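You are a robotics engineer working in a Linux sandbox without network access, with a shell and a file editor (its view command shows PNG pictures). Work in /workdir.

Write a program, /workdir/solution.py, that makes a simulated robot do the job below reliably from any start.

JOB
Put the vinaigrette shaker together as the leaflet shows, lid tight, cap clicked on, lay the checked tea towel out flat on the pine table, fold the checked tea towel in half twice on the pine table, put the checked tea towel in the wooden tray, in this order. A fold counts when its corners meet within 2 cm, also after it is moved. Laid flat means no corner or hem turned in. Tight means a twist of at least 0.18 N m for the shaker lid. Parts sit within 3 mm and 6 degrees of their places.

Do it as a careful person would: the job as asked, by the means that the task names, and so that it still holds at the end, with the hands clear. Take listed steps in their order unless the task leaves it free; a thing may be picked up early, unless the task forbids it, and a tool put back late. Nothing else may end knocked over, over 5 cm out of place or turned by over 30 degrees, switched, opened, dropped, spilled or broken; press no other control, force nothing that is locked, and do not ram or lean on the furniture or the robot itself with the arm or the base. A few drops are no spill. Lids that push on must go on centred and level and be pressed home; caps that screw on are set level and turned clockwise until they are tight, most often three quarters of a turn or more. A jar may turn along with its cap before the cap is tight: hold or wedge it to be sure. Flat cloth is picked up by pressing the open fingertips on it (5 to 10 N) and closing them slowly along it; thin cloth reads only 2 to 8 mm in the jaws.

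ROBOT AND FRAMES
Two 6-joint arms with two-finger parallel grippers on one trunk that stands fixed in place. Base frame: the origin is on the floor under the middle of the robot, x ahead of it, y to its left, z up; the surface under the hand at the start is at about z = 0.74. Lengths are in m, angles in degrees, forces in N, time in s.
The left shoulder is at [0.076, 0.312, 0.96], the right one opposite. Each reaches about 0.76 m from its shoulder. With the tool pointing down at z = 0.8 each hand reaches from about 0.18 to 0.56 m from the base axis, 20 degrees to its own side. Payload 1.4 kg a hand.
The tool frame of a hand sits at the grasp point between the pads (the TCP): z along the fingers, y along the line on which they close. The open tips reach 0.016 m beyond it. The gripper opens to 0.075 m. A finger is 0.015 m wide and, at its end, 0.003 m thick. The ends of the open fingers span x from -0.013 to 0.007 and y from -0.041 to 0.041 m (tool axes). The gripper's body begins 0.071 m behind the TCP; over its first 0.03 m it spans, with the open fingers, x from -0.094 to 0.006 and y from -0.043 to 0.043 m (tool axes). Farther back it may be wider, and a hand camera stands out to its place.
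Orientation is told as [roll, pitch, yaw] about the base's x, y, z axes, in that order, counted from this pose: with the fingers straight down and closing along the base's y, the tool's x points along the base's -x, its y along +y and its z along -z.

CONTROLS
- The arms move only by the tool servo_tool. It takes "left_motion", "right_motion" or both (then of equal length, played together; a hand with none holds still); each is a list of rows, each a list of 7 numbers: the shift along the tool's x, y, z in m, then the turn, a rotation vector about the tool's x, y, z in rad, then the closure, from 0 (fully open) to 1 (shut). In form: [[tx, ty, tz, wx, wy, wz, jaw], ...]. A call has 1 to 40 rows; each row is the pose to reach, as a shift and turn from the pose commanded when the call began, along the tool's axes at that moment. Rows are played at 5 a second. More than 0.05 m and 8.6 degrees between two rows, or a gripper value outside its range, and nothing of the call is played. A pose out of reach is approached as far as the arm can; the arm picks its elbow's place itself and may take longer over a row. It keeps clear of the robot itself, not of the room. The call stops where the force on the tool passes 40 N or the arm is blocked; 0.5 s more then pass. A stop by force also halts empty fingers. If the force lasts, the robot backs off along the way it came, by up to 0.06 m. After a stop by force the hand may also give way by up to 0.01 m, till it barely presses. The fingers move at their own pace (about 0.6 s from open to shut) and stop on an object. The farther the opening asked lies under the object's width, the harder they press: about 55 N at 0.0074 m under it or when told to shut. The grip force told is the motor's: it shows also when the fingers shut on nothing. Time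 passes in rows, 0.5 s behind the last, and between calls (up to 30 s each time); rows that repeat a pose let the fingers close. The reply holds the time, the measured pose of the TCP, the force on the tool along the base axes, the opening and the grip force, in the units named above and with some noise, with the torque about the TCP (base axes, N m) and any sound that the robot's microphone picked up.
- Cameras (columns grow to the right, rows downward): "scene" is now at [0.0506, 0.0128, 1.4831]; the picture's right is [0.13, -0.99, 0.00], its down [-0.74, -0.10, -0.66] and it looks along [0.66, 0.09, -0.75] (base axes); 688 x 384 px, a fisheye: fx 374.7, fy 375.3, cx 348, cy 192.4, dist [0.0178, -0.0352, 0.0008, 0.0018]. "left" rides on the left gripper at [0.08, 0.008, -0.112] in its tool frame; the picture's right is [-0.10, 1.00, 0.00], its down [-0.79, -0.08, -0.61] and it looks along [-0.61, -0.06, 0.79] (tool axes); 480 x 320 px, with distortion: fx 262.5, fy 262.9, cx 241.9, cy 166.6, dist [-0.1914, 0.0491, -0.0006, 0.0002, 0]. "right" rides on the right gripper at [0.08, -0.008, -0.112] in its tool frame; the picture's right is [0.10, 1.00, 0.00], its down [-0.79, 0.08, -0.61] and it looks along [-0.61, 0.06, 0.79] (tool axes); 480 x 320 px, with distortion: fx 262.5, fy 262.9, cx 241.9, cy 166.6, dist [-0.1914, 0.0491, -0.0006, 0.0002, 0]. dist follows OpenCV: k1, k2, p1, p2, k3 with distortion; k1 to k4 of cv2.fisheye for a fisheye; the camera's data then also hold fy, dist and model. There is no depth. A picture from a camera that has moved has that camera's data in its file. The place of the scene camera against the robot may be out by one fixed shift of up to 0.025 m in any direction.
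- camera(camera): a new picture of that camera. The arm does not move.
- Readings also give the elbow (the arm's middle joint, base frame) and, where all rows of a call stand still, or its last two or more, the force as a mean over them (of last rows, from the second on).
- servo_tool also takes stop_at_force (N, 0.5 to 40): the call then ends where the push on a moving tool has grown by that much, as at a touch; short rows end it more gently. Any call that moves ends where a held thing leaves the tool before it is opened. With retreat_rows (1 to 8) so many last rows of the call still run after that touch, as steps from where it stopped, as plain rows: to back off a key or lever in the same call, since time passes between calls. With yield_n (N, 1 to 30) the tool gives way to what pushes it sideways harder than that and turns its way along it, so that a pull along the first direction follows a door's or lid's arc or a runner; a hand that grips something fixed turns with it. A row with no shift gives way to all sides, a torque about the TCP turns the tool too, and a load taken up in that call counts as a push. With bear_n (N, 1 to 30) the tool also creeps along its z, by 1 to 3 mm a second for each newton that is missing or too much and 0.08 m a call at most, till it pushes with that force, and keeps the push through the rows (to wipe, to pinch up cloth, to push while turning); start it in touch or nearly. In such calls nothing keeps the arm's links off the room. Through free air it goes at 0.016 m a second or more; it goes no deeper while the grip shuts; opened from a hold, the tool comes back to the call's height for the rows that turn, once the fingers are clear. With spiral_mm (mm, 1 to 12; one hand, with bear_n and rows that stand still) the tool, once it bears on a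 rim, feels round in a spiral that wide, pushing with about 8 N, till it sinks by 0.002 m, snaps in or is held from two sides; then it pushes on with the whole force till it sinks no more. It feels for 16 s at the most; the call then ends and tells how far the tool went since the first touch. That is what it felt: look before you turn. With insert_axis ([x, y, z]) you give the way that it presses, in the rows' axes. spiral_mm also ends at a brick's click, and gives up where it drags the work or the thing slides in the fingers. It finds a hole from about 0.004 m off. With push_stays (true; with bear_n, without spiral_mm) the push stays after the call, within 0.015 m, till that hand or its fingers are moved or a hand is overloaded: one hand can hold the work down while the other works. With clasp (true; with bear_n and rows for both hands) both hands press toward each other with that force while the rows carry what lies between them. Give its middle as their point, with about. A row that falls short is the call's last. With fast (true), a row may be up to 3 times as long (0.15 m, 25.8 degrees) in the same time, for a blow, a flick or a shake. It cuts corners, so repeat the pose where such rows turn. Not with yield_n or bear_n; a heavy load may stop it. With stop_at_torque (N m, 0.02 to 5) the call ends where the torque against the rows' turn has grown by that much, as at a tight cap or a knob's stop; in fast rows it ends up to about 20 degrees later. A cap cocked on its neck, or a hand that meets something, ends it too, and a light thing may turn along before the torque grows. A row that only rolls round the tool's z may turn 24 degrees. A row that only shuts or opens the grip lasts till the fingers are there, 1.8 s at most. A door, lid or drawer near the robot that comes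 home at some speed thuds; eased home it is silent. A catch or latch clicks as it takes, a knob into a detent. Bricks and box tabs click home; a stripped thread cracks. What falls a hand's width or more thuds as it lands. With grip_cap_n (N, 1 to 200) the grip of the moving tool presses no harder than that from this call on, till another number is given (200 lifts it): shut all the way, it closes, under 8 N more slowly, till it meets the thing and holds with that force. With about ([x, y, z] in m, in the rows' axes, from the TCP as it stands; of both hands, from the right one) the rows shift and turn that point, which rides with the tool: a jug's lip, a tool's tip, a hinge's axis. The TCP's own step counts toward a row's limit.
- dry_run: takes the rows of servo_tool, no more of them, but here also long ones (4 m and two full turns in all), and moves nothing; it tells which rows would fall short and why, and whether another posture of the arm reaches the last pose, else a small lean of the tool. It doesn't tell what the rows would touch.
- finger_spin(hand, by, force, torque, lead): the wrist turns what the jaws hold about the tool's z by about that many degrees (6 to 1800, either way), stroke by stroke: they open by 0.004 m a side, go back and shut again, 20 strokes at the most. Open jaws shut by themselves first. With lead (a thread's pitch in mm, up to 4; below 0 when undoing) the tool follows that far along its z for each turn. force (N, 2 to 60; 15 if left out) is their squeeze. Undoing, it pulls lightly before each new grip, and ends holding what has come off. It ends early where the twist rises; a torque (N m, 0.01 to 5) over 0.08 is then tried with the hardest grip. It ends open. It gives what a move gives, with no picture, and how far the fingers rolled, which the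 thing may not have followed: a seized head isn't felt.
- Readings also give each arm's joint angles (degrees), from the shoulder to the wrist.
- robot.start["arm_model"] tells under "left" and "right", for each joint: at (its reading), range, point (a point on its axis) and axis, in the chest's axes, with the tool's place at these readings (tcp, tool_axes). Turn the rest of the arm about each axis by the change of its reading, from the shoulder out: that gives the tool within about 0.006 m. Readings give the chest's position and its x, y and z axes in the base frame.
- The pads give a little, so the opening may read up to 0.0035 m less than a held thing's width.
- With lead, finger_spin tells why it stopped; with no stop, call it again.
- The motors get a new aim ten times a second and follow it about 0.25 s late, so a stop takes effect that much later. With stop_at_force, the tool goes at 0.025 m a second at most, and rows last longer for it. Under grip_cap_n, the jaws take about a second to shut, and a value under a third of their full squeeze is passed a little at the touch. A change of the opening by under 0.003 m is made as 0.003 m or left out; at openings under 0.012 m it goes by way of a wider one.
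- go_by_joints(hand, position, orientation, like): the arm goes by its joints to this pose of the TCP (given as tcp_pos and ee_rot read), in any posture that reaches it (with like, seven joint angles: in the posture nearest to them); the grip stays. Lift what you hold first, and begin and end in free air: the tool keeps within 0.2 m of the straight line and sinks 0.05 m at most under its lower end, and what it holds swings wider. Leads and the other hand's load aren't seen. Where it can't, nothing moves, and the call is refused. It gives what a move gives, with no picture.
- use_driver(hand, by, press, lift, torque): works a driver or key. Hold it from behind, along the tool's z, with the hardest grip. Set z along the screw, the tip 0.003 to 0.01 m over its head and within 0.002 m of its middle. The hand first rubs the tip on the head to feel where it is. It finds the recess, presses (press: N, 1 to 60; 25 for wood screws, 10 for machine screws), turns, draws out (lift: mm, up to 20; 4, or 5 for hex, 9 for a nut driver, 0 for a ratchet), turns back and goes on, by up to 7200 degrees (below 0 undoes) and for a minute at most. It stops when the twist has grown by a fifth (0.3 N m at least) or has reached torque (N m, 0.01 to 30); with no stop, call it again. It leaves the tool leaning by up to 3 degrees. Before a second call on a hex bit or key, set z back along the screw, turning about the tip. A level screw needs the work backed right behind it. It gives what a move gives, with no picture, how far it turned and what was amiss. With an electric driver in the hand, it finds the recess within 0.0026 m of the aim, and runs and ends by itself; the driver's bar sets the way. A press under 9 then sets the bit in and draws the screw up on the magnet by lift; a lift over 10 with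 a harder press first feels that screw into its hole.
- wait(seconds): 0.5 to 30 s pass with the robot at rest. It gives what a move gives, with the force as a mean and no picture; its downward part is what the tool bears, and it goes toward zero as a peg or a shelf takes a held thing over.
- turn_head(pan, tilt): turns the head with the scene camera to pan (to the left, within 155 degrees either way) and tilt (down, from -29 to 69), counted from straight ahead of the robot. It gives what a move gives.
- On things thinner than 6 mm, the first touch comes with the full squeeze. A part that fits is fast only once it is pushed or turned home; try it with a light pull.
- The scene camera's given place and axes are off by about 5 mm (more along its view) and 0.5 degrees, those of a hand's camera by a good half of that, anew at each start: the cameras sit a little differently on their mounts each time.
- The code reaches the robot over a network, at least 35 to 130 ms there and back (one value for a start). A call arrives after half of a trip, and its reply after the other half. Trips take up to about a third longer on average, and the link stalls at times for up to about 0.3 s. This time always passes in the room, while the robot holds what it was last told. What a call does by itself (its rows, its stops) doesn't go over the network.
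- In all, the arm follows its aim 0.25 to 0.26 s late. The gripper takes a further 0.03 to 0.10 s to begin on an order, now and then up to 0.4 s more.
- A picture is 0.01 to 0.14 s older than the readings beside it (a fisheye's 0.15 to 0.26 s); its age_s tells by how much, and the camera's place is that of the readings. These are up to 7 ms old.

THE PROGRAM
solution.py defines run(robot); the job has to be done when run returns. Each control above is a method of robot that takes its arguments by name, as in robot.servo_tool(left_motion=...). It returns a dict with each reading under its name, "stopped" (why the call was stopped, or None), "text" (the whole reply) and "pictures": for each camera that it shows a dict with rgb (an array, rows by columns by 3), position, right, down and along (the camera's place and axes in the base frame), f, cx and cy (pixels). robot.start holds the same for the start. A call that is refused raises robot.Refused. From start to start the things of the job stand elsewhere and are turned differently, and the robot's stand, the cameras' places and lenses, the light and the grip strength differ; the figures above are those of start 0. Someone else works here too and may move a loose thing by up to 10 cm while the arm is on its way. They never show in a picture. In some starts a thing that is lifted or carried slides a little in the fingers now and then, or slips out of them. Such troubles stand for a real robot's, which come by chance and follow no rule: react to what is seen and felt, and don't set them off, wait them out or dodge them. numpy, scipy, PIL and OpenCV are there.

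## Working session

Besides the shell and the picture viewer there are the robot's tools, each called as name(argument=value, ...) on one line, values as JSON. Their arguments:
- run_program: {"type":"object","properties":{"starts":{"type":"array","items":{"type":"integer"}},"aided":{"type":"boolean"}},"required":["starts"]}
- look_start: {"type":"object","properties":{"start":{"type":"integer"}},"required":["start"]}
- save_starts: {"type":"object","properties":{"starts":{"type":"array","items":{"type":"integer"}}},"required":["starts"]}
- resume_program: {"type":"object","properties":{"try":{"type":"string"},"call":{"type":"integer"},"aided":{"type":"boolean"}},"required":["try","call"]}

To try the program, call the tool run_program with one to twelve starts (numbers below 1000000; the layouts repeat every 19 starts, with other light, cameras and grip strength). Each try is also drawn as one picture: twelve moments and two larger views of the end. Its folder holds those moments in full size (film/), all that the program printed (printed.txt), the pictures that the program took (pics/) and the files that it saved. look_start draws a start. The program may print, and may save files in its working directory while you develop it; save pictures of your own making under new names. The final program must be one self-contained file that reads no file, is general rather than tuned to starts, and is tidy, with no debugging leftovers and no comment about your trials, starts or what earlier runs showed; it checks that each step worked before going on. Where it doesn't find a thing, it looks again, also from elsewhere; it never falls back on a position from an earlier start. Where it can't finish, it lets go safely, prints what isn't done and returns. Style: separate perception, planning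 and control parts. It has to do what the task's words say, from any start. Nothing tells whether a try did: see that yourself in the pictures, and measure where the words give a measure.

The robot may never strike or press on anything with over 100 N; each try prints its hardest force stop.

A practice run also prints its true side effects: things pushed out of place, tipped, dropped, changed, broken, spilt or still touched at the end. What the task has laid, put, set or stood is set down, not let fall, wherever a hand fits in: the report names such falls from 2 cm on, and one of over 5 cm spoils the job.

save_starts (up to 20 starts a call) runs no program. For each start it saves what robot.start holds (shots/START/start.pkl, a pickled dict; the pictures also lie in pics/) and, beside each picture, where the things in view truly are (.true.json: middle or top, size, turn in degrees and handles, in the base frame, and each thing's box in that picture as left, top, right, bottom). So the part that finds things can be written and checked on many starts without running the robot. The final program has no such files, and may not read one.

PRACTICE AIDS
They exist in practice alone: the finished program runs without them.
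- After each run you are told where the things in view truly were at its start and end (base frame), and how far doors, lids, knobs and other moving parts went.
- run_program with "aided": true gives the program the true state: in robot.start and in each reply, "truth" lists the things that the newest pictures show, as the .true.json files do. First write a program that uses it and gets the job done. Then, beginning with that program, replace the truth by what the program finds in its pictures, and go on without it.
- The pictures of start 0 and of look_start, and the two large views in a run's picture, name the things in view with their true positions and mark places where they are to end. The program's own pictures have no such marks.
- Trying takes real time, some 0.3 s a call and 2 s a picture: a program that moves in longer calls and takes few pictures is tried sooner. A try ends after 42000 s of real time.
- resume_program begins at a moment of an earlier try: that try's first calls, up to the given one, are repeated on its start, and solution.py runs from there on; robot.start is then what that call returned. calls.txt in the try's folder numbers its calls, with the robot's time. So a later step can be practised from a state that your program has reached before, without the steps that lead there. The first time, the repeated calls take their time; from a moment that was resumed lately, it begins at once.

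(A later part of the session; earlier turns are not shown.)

```bash
cd /workdir/dev && ls && ls src 2>/dev/null; wc -l src/*.py; cat x12.py; cat dbg.py; cat build.py; cat tr.sh; cat v1.py; cat ed.py; cat env.py
```

```text
base0.py
base1.py
base2.py
build.py
c1.py
c2.py
c3.py
c4.py
c5.py
c6.py
cam.py
data.py
dbg.py
ed.py
env.py
err.pkl
err_005_start17.pkl
err_005_start3.pkl
kin.py
mont.py
ortho.py
p0.py
p1.py
p10.py
p11.py
p12.py
p2.py
p3.py
p4.py
p5.py
p6.py
p7.py
p8.py
p9.py
q1.py
q2.py
q3.py
q4.py
q5.py
q6.py
src
t1.py
t2.py
t3.py
t4.py
t5.py
t6.py
t7.py
t8.py
t9.py
tr.sh
v1.py
v2.py
v3.py
x1.py
x10.py
x11.py
x12.py
x2.py
x3.py
x4.py
x5.py
x6.py
x7.py
x8.py
x9.py
10_geometry.py
20_view.py
22_calibration.py
23_layout.py
24_parts.py
26_cloth.py
30_planning.py
32_cloth_planning.py
40_control.py
50_job.py
52_shaker.py
60_towel.py
  202 src/10_geometry.py
  251 src/20_view.py
  104 src/22_calibration.py
   62 src/23_layout.py
  364 src/24_parts.py
   70 src/26_cloth.py
  282 src/30_planning.py
   25 src/32_cloth_planning.py
  253 src/40_control.py
   37 src/50_job.py
  343 src/52_shaker.py
   63 src/60_towel.py
 2056 total
def body(robot):
    rig=Rig(robot); layout,views=calibrate(rig); parts=find_parts((BOTTLE,STRAINER,LID,CAP),views,layout)
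    job=ClothHandler(rig,layout,parts.values()); L,R=rig.arms; st=(layout,parts)
    checkpoint('cal',rig,st)
    cloth=job.survey(); tip=max(cloth.corners,key=lambda c:c.tip[0])
    job.pinch_corner(R,tip,facing=True); rig.look(R); checkpoint('tip',rig,st)
    y=(layout.board.centre[1]+layout.tray.centre[1])/2+0.02
    p=R.target.p
    job.carry({R:[(vec(p[0]-0.04,p[1],0.9),0),(vec(0.42,y,1.1),0),(vec(0.40,y+0.04,1.34),0)]},hold=6); rig.look(); trace(towel_truth())
    job.carry({R:[(vec(0.39,y+0.05,1.30),-30),(vec(0.39,y-0.17,1.02),-90),(vec(0.39,y-0.36,0.85),-90)]},hold=3)
    cloth=job.survey(); trace(towel_truth(),level=0); checkpoint('fan',rig,st)
    for c in cloth.corners: trace(c.tip,round(c.angle),norm(c.tip-R.pose.to_base(TIPS)),towel_truth(c))
    c2=vec(TRUTH['checked tea towel']['own_corners'][2]); c=min(cloth.corners,key=lambda c:norm(c.tip-c2))
    if norm(c.tip-c2)>0.03: return
    job.pinch_corner(L,c,facing=True); rig.look(L); checkpoint('two',rig,st)
    a,b=L.target.p,R.target.p
    job.carry({L:[(vec(a[0],a[1]-0.02,0.9),20),(vec(0.33,y+0.17,1.12),45),(vec(0.31,y+0.19,1.12),45)],R:[(vec(b[0],b[1]+0.05,0.9),-70),(vec(0.33,y-0.17,1.12),-45),(vec(0.31,y-0.19,1.12),-45)]})
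    for w in np.arange(0.195,0.24,0.005):
        job.carry({L:[(vec(0.31,y+w,1.12),45)],R:[(vec(0.31,y-w,1.12),-45)]},free=False); trace(2*w,L.pose.p[1]-R.pose.p[1],L.force,R.force)
        if R.force[1]-L.force[1]>5: break
    rig.look(); trace(towel_truth()); checkpoint('hung',rig,st); w-=0.003
    way=[(0.22,1.10),(0.24,1.05),(0.40,0.88),(0.49,0.79),(0.545,0.748)]
    job.carry({L:[(vec(x,y+w,z),45) for x,z in way],R:[(vec(x,y-w,z),-45) for x,z in way]}); rig.look(); trace(towel_truth())
    job.release(L,R); job.withdraw(); job.survey(); trace(towel_truth(),level=0); checkpoint('laid',rig,st)

import pickle, time, zlib, base64, traceback
np.set_printoptions(precision=3, suppress=True, linewidth=200)
LOG = {'calls': [], 'views': [], 'lines': [], 'states': {}, 'data': []}
TRUTH = {}
CALL0 = [0]
def ncall(): return CALL0[0] + len(LOG['calls'])
def trace(*a, level=1):
    s = f'[{ncall()}] ' + ' '.join(f'{x:.4g}' if isinstance(x, (float, np.floating)) else str(x).replace('np.float64', '') for x in a)
    LOG['lines'].append(s)
    if level == 0: print(s)
    if level == 2 and a[0] != 'settle': LOG['lines'].pop()
def trace_view(v): v.call = ncall(); v.truth = dict(TRUTH); LOG['views'].append(v)
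def keep(name, *a): LOG['data'].append((ncall(), name, a))
KNOWN = {h + x for h in ('left', 'right') for x in ['_tcp_pos', '_ee_rot', '_force', '_torque', '_opening', '_grip_force', '_joint angles', '_elbow', '_mean force', " joints allow a turn about the tool's z of"]} | {'time', 'chest position', 'chest axes', 'head pan, tilt'}
class Spy:
    def __init__(s, robot):
        s.robot = robot; s.start = robot.start; s.Refused = robot.Refused; s.note(robot.start); s.t0 = time.time()
    def note(s, r):
        for t in r.get('truth') or []: TRUTH[t['name']] = t
    def __getattr__(s, name):
        def f(**a):
            r = getattr(s.robot, name)(**a); s.note(r)
            LOG['calls'].append((name, a, {k: v for k, v in r.items() if k != 'pictures'}))
            extra = [l for l in r['text'].split('\n') if l.split(':')[0] not in KNOWN and not l.startswith('stops so far')]
            if extra and name != 'camera': trace('   >', ' | '.join(extra)[:300])
            return r
        return f
def plain(o):
    if isinstance(o, Kind): return ("@kind", o.name)
    if isinstance(o, (Pose, View, Slab, Arm, Chain)) or hasattr(o, '__dataclass_fields__') or type(o).__name__ in ('Scene', 'World', 'Layout'):
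        return ('@', type(o).__name__, {k: plain(v) for k, v in o.__dict__.items()})
    if isinstance(o, dict): return {plain(k) if isinstance(k, Kind) else k: plain(v) for k, v in o.items()}
    if isinstance(o, list): return [plain(v) for v in o]
    if isinstance(o, tuple): return tuple(plain(v) for v in o)
    return o
def unplain(o):
    if isinstance(o, tuple) and len(o) == 2 and isinstance(o[0], str) and o[0] == "@kind": return KINDS[o[1]]
    if isinstance(o, tuple) and len(o) == 3 and isinstance(o[0], str) and o[0] == '@':
        x = object.__new__(globals()[o[1]]); x.__dict__.update({k: unplain(v) for k, v in o[2].items()}); return x
    if isinstance(o, dict): return {unplain(k): unplain(v) for k, v in o.items()}
    if isinstance(o, list): return [unplain(v) for v in o]
    if isinstance(o, tuple): return tuple(unplain(v) for v in o)
    return o
def checkpoint(name, rig, extra=None):
    LOG['states'][name] = (ncall(), pickle.dumps(plain((rig.arms, rig.scene_error, extra)))); trace('checkpoint', name)
def restore(robot, blob):
    n, s = pickle.loads(zlib.decompress(base64.b64decode(blob))); CALL0[0] = n
    rig = object.__new__(Rig); rig.robot = robot; rig.sounds = []
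    rig.arms, rig.scene_error, extra = unplain(pickle.loads(s)); rig.left, rig.right = rig.arms
    return rig, extra
def save_log(robot):
    open('trace.txt', 'w').write('\n'.join(LOG['lines']) + '\n')
    pickle.dump(plain(LOG), open('log.pkl', 'wb')); print('real', round(time.time() - robot.t0), 'calls', ncall())
def debug_run(robot, body):
    robot = Spy(robot)
    try: body(robot)
    except Exception: trace(traceback.format_exc()[-900:], level=0)
    finally: save_log(robot)
def load_log(name): return unplain(pickle.load(open(f'/workdir/runs/{name}/log.pkl', 'rb')))

TNAMES = {'shaker': 'shaker lid', 'bottle with the strainer': 'strainer insert', 'bottle': 'vinaigrette shaker', 'strainer': 'strainer insert', 'lid': 'shaker lid', 'cap': 'spout cap'}
def verdict(part):
    t = TRUTH.get(TNAMES[part.kind.name])
    return '' if not t else f"err {(((part.at(0.122) if part.kind is SHAKER else part.at(0.119) if part.kind is OPEN_SHAKER else part.middle) - t['centre']) * 1000).round(1)} t{part.tilt:.0f}/{t['tilt']}"
def truths(*names):
    return ' '.join(f"{n}{TRUTH[TNAMES[n]]['centre']}t{TRUTH[TNAMES[n]]['tilt']}y{TRUTH[TNAMES[n]]['yaw']:.0f}" for n in names or list(TNAMES)[2:] if TNAMES[n] in TRUTH)
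KINDS = {k.name: k for k in (BOTTLE, STRAINER, LID, CAP, SHAKER, OPEN_SHAKER)}
def towel_truth(corner=None):
    t = TRUTH.get('checked tea towel')
    if not t: return ''
    c = np.array(t['own_corners'])
    if corner is None: return f"open {t['lies_open']} top {t['top_z']} " + ' '.join(str(x) for x in c)
    k = norm((c - corner.tip)[:, :2]).argmin()
    return f'c{k} err {((corner.tip - c[k]) * 1000).round(0)}'
"""build.py final | build.py EXPERIMENT.py [try checkpoint]"""
import sys, glob, pickle, zlib, base64
def source(debug):
    s = ''.join(open(f).read() for f in sorted(glob.glob('/workdir/dev/src/*.py')))
    if debug: return s + open('/workdir/dev/dbg.py').read()
    return ''.join(l for l in s.splitlines(True) if '#DBG' not in l)
if __name__ == '__main__':
    if sys.argv[1] == 'final': s = source(False)
    else:
        s = source(True)
        if len(sys.argv) > 2:
            st = pickle.load(open(f'/workdir/runs/{sys.argv[2]}/log.pkl', 'rb'))['states'][sys.argv[3]]
            s += f'\nBLOB = {base64.b64encode(zlib.compress(pickle.dumps(st)))!r}\n'; print('resume', sys.argv[2], 'call', st[0])
        s += '\n' + open(sys.argv[1]).read() + '\ndef run(robot): debug_run(robot, body)\n'
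    compile(s, 'solution.py', 'exec'); open('/workdir/solution.py', 'w').write(s)
#!/bin/bash
# compact trace
python3 - "$@" <<'P'
import sys,re
out=[]
for l in open(f'/workdir/runs/{sys.argv[1]}/trace.txt'):
    l=re.sub(r'\s+',' ',l.strip()).replace('[ ','[').replace(' ]',']').replace('array','')
    m=re.match(r'\[\d+\] settle \[\((.*)\)\]',l)
    if m:
        if out and out[-1].startswith('  s:'): out[-1]+=' '+m[1]
        else: out.append('  s: '+m[1])
    else: out.append(l)
a=int(sys.argv[2]) if len(sys.argv)>2 else 0; b=int(sys.argv[3]) if len(sys.argv)>3 else 10**6; n=0
for l in out:
    m=re.match(r'\[(\d+)\]',l); n=int(m[1]) if m else n
    if a<=n<=b: print(l[:260])
P
from env import *
import sys
L=load_log(sys.argv[1]); calls=[int(c) for c in sys.argv[2].split(',')]
vs=[v for v in L['views'] if calls[0]<=v.call<=calls[1]]
print([v.call for v in vs])
show([v.rgb for v in vs[-12:]],int(sys.argv[3]) if len(sys.argv)>3 else 3,float(sys.argv[4]) if len(sys.argv)>4 else 1.0)
def sub(f,a,b,n=1):
    f='/workdir/dev/src/'+f if '/' not in f else f
    s=open(f).read(); assert s.count(a)==n,(f,a,s.count(a)); open(f,'w').write(s.replace(a,b))
def cut(f,a,b,new):
    """replace from start of a up to (not including) b; b=None: to the end"""
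    f='/workdir/dev/src/'+f if '/' not in f else f
    s=open(f).read(); assert s.count(a)==1,(f,a,s.count(a)); i=s.index(a); j=len(s) if b is None else s.index(b,i+len(a)); open(f,'w').write(s[:i]+new+s[j:])
import sys; sys.path.insert(0,'/workdir/dev')
import build, mont, glob, json
open('/tmp/sol_dev.py','w').write(build.source(True)); sys.path.insert(0,'/tmp')
from sol_dev import *
import sol_dev
def show(ims,cols=2,scale=1.0,out='/workdir/view/a.png'): mont.mont([np.ascontiguousarray(i) for i in ims],out,cols,scale)
```

```bash
cd /workdir/dev && cat src/10_geometry.py src/26_cloth.py src/32_cloth_planning.py src/60_towel.py
```

```text
"""Assembles the vinaigrette shaker, then lays out, folds and puts away the tea towel.

The file has five parts: geometry, perception (pictures to things), planning (things to
poses), control (poses to calls on the robot) and the job itself. Lengths are in metres,
angles in degrees, and poses are true ones: the readings are corrected by a calibration
that the robot makes at the start.
"""
import itertools
import math
from dataclasses import dataclass, replace

import cv2
import numpy as np
from scipy import ndimage
from scipy.spatial import cKDTree
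from scipy.spatial.transform import Rotation

TABLE = 0.74
UP = np.array([0.0, 0.0, 1.0])


class Trouble(Exception):
    """A step of the job did not work out."""


class Dropped(Trouble):
    """What a hand held has left it."""


# ======================================================================================
# Geometry
# ======================================================================================

def vec(*parts):
    return np.hstack(parts).astype(float)


def norm(v):
    return np.linalg.norm(v, axis=-1)


def unit(v):
    return v / np.maximum(norm(v), 1e-12)[..., None]


def heading(angle):
    """The level unit vector at this angle from the base's x."""
    return vec(math.cos(math.radians(angle)), math.sin(math.radians(angle)), 0)


def bearing(v):
    return math.degrees(math.atan2(v[1], v[0]))


def wrap(angle, period=360):
    return (angle + period / 2) % period - period / 2


def angle_between(a, b):
    return math.degrees(math.acos(np.clip(unit(a) @ unit(b), -1, 1)))


def at_height(point, z):
    return vec(point[0], point[1], z)


def rotation(rotvec):
    """The matrix of a rotation vector given in degrees."""
    return cv2.Rodrigues(np.radians(np.asarray(rotvec, float)))[0]


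def rotvec_of(matrix):
    return Rotation.from_matrix(matrix).as_rotvec(degrees=True)


def rotation_between(a, b):
    return rotation(unit(np.cross(a, b)) * angle_between(a, b))


def cross2(a, b):
    return a[..., 0] * b[..., 1] - a[..., 1] * b[..., 0]


FINGERS_DOWN = np.diag([-1.0, 1.0, -1.0])


def tool_axes(yaw, lean=0.0, toward=None):
    """Fingers down, turned by yaw, then their tips leant toward a bearing (yaw if none)."""
    side = np.cross(heading(yaw if toward is None else toward), UP)
    return rotation(side * lean) @ rotation(UP * yaw) @ FINGERS_DOWN


@dataclass
class Pose:
    p: np.ndarray
    R: np.ndarray

    def shifted(self, shift):
        return Pose(self.p + shift, self.R)

    def raised(self, height):
        return self.shifted(UP * height)

    def backed(self, distance):
        return self.shifted(-self.R[:, 2] * distance)

    def turned(self, turn, about):
        return Pose(about + turn @ (self.p - about), turn @ self.R)

    def toward(self, other, share):
        return Pose(self.p + (other.p - self.p) * share,
                    self.R @ rotation(rotvec_of(self.R.T @ other.R) * share))

    def to_base(self, points):
        return self.p + points @ self.R.T

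    def to_local(self, points):
        return (points - self.p) @ self.R

    def then(self, local):
        return Pose(self.to_base(local.p), self.R @ local.R)

    def inverse(self):
        return Pose(-self.p @ self.R, self.R.T)


class Chain:
    """The kinematics of one arm, with its joints' stiffness and friction."""

    LOW = np.array([-148.0, -88, 35, -88, -88, -118])
    HIGH = np.array([148.0, 118, 175, 88, 88, 118])
    AXES = np.array([[0.0, 0, 1], [0, 1, 0], [0, 1, 0], [0, 1, 0], [0, 0, 1], [1, 0, 0]])
    LINKS = np.array([[0.02, 0, 0], [0, 0, 0.264], [0.245, 0, 0.06], [0.074, 0, 0], [0, 0, 0],
                      [0.1663, 0, -0.044]])
    ZERO = np.array([0.0, 0, 90, 0, 0, 0])
    FLANGE = np.array([[0.0, 0, 1], [0, 1, 0], [-1, 0, 0]])
    STIFFNESS = np.radians([80.0, 75, 80, 14, 10, 10])

    def __init__(self, side):
        self.base = vec(0.06, 0.3 * side, 0.96)

    def frames(self, q):
        """The tool's pose, and a point on each joint's axis with that axis."""
        p, R, points, axes = self.base, np.eye(3), [], []
        for axis, angle, link in zip(self.AXES, q - self.ZERO, self.LINKS):
            points.append(p)
            axes.append(R @ axis)
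            R = R @ rotation(axis * angle)
            p = p + R @ link
        return Pose(p, R @ self.FLANGE), np.array(points), np.array(axes)

    def forward(self, q):
        return self.frames(q)[0]

    def inverse(self, pose):
        """The joint angles for a pose, or None where it is too far away."""
        wrist = pose.p - pose.R @ vec(0.044, 0, 0.1663) - self.base
        pan = bearing(wrist)
        local = rotation(-UP * pan) @ pose.R
        yaw = math.asin(min(max(local[1, 2], -1), 1))
        pitch = math.atan2(-local[2, 2], local[0, 2])
        hand = rotation((0, math.degrees(pitch), 0)) @ rotation(UP * math.degrees(yaw))
        rest = hand.T @ local @ self.FLANGE.T
        out = math.hypot(wrist[0], wrist[1]) - 0.02 - 0.074 * math.cos(pitch)
        up = wrist[2] + 0.074 * math.sin(pitch)
        upper, fore = 0.264, math.hypot(0.245, 0.06)
        cosine = (out * out + up * up - upper * upper - fore * fore) / (2 * upper * fore)
        if abs(cosine) > 1:
            return None
        bend = math.acos(cosine)
        shoulder = math.atan2(out, up) - math.atan2(fore * math.sin(bend), upper + fore * cosine)
        elbow = bend + math.atan2(0.06, 0.245)
        return np.degrees([math.radians(pan), shoulder, elbow, pitch - shoulder - elbow + math.pi / 2,
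                           yaw, math.atan2(rest[2, 1], rest[1, 1])])

    def true_pose(self, q, errors):
        """Where the tool is at a reading, given six joint offsets and the base's shift (mm)."""
        return self.forward(q + errors[:6] + self._sag(q)).shifted(errors[6:9] / 1000)

    def reading_for(self, pose, errors):
        q = self.inverse(pose.shifted(-errors[6:9] / 1000))
        return None if q is None else q - errors[:6] - self._sag(q - errors[:6])

    @staticmethod
    def _sag(q):
        """The wrist droops as the hand is held out."""
        return vec(0, 0, 0, 0.65 * math.sin(math.radians(q[1] + q[2] + q[3])), 0, 0)

    def margin(self, q):
        return -99.0 if q is None else min((q - self.LOW).min(), (self.HIGH - q).min())

    def deflection(self, q, force):
        """How far the joints' aims have to lead for the tool to push with this force."""
        pose, points, axes = self.frames(q)
        return np.cross(axes, pose.p - points) @ force / self.STIFFNESS

    def play(self, q):
        """How far each joint trails its aim by friction. The shoulder's grows with its load."""
        pose, points, axes = self.frames(q)
        lever = np.cross(points[[2, 3, 5]] - points[1], -UP) @ axes[1]
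        load = abs(lever @ (10.8, 7.1, 13.0))
        return vec(0.42, 0.33 + 0.11 * load, 0.88, 0.85, 0.7, 0.8)


TOWEL_SIZE = (0.455, 0.33)
CLOTH = Grid((0.15, 0.72), (-0.76, 0.45), 0.002)


@dataclass
class Corner:
    """A corner of the cloth's outline: its tip, its bisector and the angle between its sides."""
    tip: np.ndarray
    inward: np.ndarray
    angle: float


def contour_of(mask, grid):
    """The outline of a mask, anticlockwise, with a point every millimetre."""
    contours, _ = cv2.findContours(mask.astype(np.uint8), cv2.RETR_EXTERNAL, cv2.CHAIN_APPROX_NONE)
    if not contours or cv2.contourArea(max(contours, key=len)) * grid.cell ** 2 < 4e-4:
        return np.zeros((0, 2))
    points = ndimage.gaussian_filter1d(grid.place(max(contours, key=len)[:, 0, ::-1]), 1.2, axis=0, mode="wrap")
    points = np.vstack([points, points[:1]])
    marks = np.r_[0, np.cumsum(norm(np.diff(points, axis=0)))]
    points = np.array([np.interp(np.arange(0, marks[-1], 0.001), marks, column) for column in points.T]).T
    return points if cross2(points, np.roll(points, -1, 0)).sum() > 0 else points[::-1]


def line_through(points):
    """A point on the line that fits the points best, and its direction from first to last."""
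    way = np.linalg.svd(points - points.mean(0), full_matrices=False)[2][0]
    return points.mean(0), way * np.sign(way @ (points[-1] - points[0]))


def corners_of(contour, reach=30, bluntest=135):
    """The jutting corners of a contour, judged by `reach` millimetres of each side."""
    if len(contour) < 3 * reach:
        return []
    back, ahead = (unit(np.roll(contour, shift, 0) - contour) for shift in (reach, -reach))
    angles = np.degrees(np.arctan2(cross2(ahead, back), (ahead * back).sum(1))) % 360
    corners = []
    for index in np.flatnonzero((angles == ndimage.minimum_filter1d(angles, reach + 1, mode="wrap")) & (angles < bluntest)):
        (a, u), (b, v) = (line_through(contour.take(index + way * np.arange(6, reach + 1), 0, mode="wrap"))
                          for way in (1, -1))
        tip = a + u * cross2(b - a, v) / max(cross2(u, v), 1e-6)
        tip = tip if norm(tip - contour[index]) < 0.007 else contour[index]
        corners.append(Corner(vec(tip, TABLE), vec(unit(ahead[index] + back[index]), 0), angles[index]))
    return corners


class Cloth:
    """The towel as one view shows it, taken to lie on the table."""

    def __init__(self, view, layout, grid=CLOTH):
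        self.view, self.grid = view, grid
        self.mask = layout.towel(view, grid)
        self.contour = contour_of(self.mask, grid)
        self.area = self.mask.sum() * grid.cell ** 2
        clear = grown(view.from_above((~Colours(view).dark).astype(np.float32), grid) > 0.9, -round(0.008 / grid.cell))
        clear[[0, -1]] = clear[:, [0, -1]] = False
        self.corners = [corner for corner in corners_of(contour_of(self.mask, grid))
                        if ndimage.map_coordinates(grown(clear, -2), grid.cells(corner.tip)[:, None], order=0)[0]]

    def corner_near(self, guess, within):
        """The corner that is most like an expected one, or None."""
        return best((norm(corner.tip - guess.tip) + angle_between(corner.inward, guess.inward) / 3000, corner)
                    for corner in self.corners
                    if norm(corner.tip - guess.tip) < within and angle_between(corner.inward, guess.inward) < 60)


def patch(point, reach=0.1):
    return Grid((point[0] - reach, point[0] + reach), (point[1] - reach, point[1] + reach), 0.001)


TIPS = vec(-0.001, 0, 0.016)


def tips_at(point, axes):
    """The tool's pose in which the fingertips stand on a point."""
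    return Pose(point - axes @ TIPS + UP * 0.007 * abs(axes[2, 0]), axes)


def plan_pinch(arm, point, yaws, room, gap):
    """A pose with both fingertips level on a point, at one of the yaws, a list of (cost, yaw)."""
    options = []
    for (cost, yaw), pitch in itertools.product(yaws, (0, 8, -8, 16, -16, 24, -24, 32, -32, 40)):
        pose = tips_at(point, tool_axes(yaw, pitch))
        options.append((cost + abs(pitch) / 16 + awkwardness(arm, pose, room, gap), pose))
    return best(options)


def astride(corner, facing=None):
    """The yaws at which the fingers stand on either side of a corner; by choice with the camera
    over the cloth if `facing` is true, and on the other side if it is false."""
    inward = bearing(corner.inward)
    return [(abs(turn) / 12 + 6 * (facing is not None and facing != (side == 180)), inward + side + turn)
            for side in (0, 180) for turn in (0, 15, -15, 30, -30, 45, -45)]


class ClothHandler:
    """Pinches, moves and lets go of cloth."""

    def __init__(self, rig, layout, parts):
        self.rig, self.layout = rig, layout
        self.room = Room(layout, parts, heap=False)

    def survey(self):
        return Cloth(self.rig.look(), self.layout)

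    def pinch_corner(self, arm, corner, inset=0.018, gap=0.05, facing=None):
        """Takes a corner between the fingers, after a look at it from close by."""
        rig = self.rig
        for rise in (0.05, None):
            pose = plan_pinch(arm, corner.tip + corner.inward * inset, astride(corner, facing), self.room, gap)
            if pose is None:
                raise Trouble(f"the {arm.name} hand cannot get at a corner of the towel")
            if rise:
                rig.travel(arm, overhead(arm, pose, pose.p[2] + rise), hold=3, gap=WIDEST, grip_cap_n=200)
                seen = Cloth(rig.look(arm), self.layout, patch(corner.tip)).corner_near(corner, 0.03)
                trace("corner", arm.name, corner.tip, seen and ((seen.tip - corner.tip) * 1000, seen.angle, angle_between(seen.inward, corner.inward)), towel_truth(seen or corner))  #DBG
                corner = seen or corner
        self.pinch(arm, pose, gap)

    def pinch(self, arm, pose, gap, force=7):
        rig = self.rig
        rig.straight({arm: pose.raised(0.014)}, pace=0.015, gap=gap)
        rig.settle({arm: pose.raised(0.014)}, within=0.0025)
        for height in np.arange(0.004, -0.012, -0.004):
            rig.straight({arm: pose.raised(height)}, pace=0.006, free=False)
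            if arm.force[2] > 3:
                break
        rig.follow({arm: [pose.raised(arm.pose.p[2] - pose.p[2])]}, push=-UP * force, least=3)
        trace("pressed", (arm.pose.p - pose.p) * 1000, arm.force, rotvec_of(arm.pose.R @ pose.R.T))  #DBG
        rig.grip([arm], 0, rows=8, hold=3)
        rig.straight({arm: pose.raised(0.025)}, pace=0.012)
        trace("pinched", arm.opening)  #DBG

    def carry(self, ways, pace=0.025, **options):
        """Takes the fingertips together along {arm: [(point, yaw)]}, leaning as they must."""
        routes = {}
        counts = np.max([np.ceil(norm(np.diff([arm.target.to_base(TIPS)] + [point for point, _ in way], axis=0)) / 0.04)
                         for arm, way in ways.items()], axis=0).astype(int)
        for arm, way in ways.items():
            last, routes[arm] = (arm.target.to_base(TIPS), bearing(arm.target.R[:, 1]) - 90), []
            for (point, yaw), count in zip(way, np.maximum(counts, 1)):
                for share in np.arange(1, count + 1) / count:
                    between = last[0] + (point - last[0]) * share
                    pose = reaching(arm, between + UP * 0.016, last[1] + wrap(yaw - last[1]) * share)
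                    routes[arm].append(Pose(between - pose.R @ TIPS, pose.R))
                last = (point, yaw)
        return self.rig.follow(routes, pace=pace, **options)

    def release(self, *arms, gap=0.045):
        self.rig.grip(arms, gap, rows=5, hold=3)
        self.rig.straight({arm: overhead(arm, arm.target, arm.target.p[2] + 0.04) for arm in arms}, pace=0.012)

    def withdraw(self, *arms):
        arms = arms or self.rig.arms
        self.rig.straight({arm: overhead(arm, arm.target) for arm in arms}, hold=0)
        park(self.rig, *arms)
```

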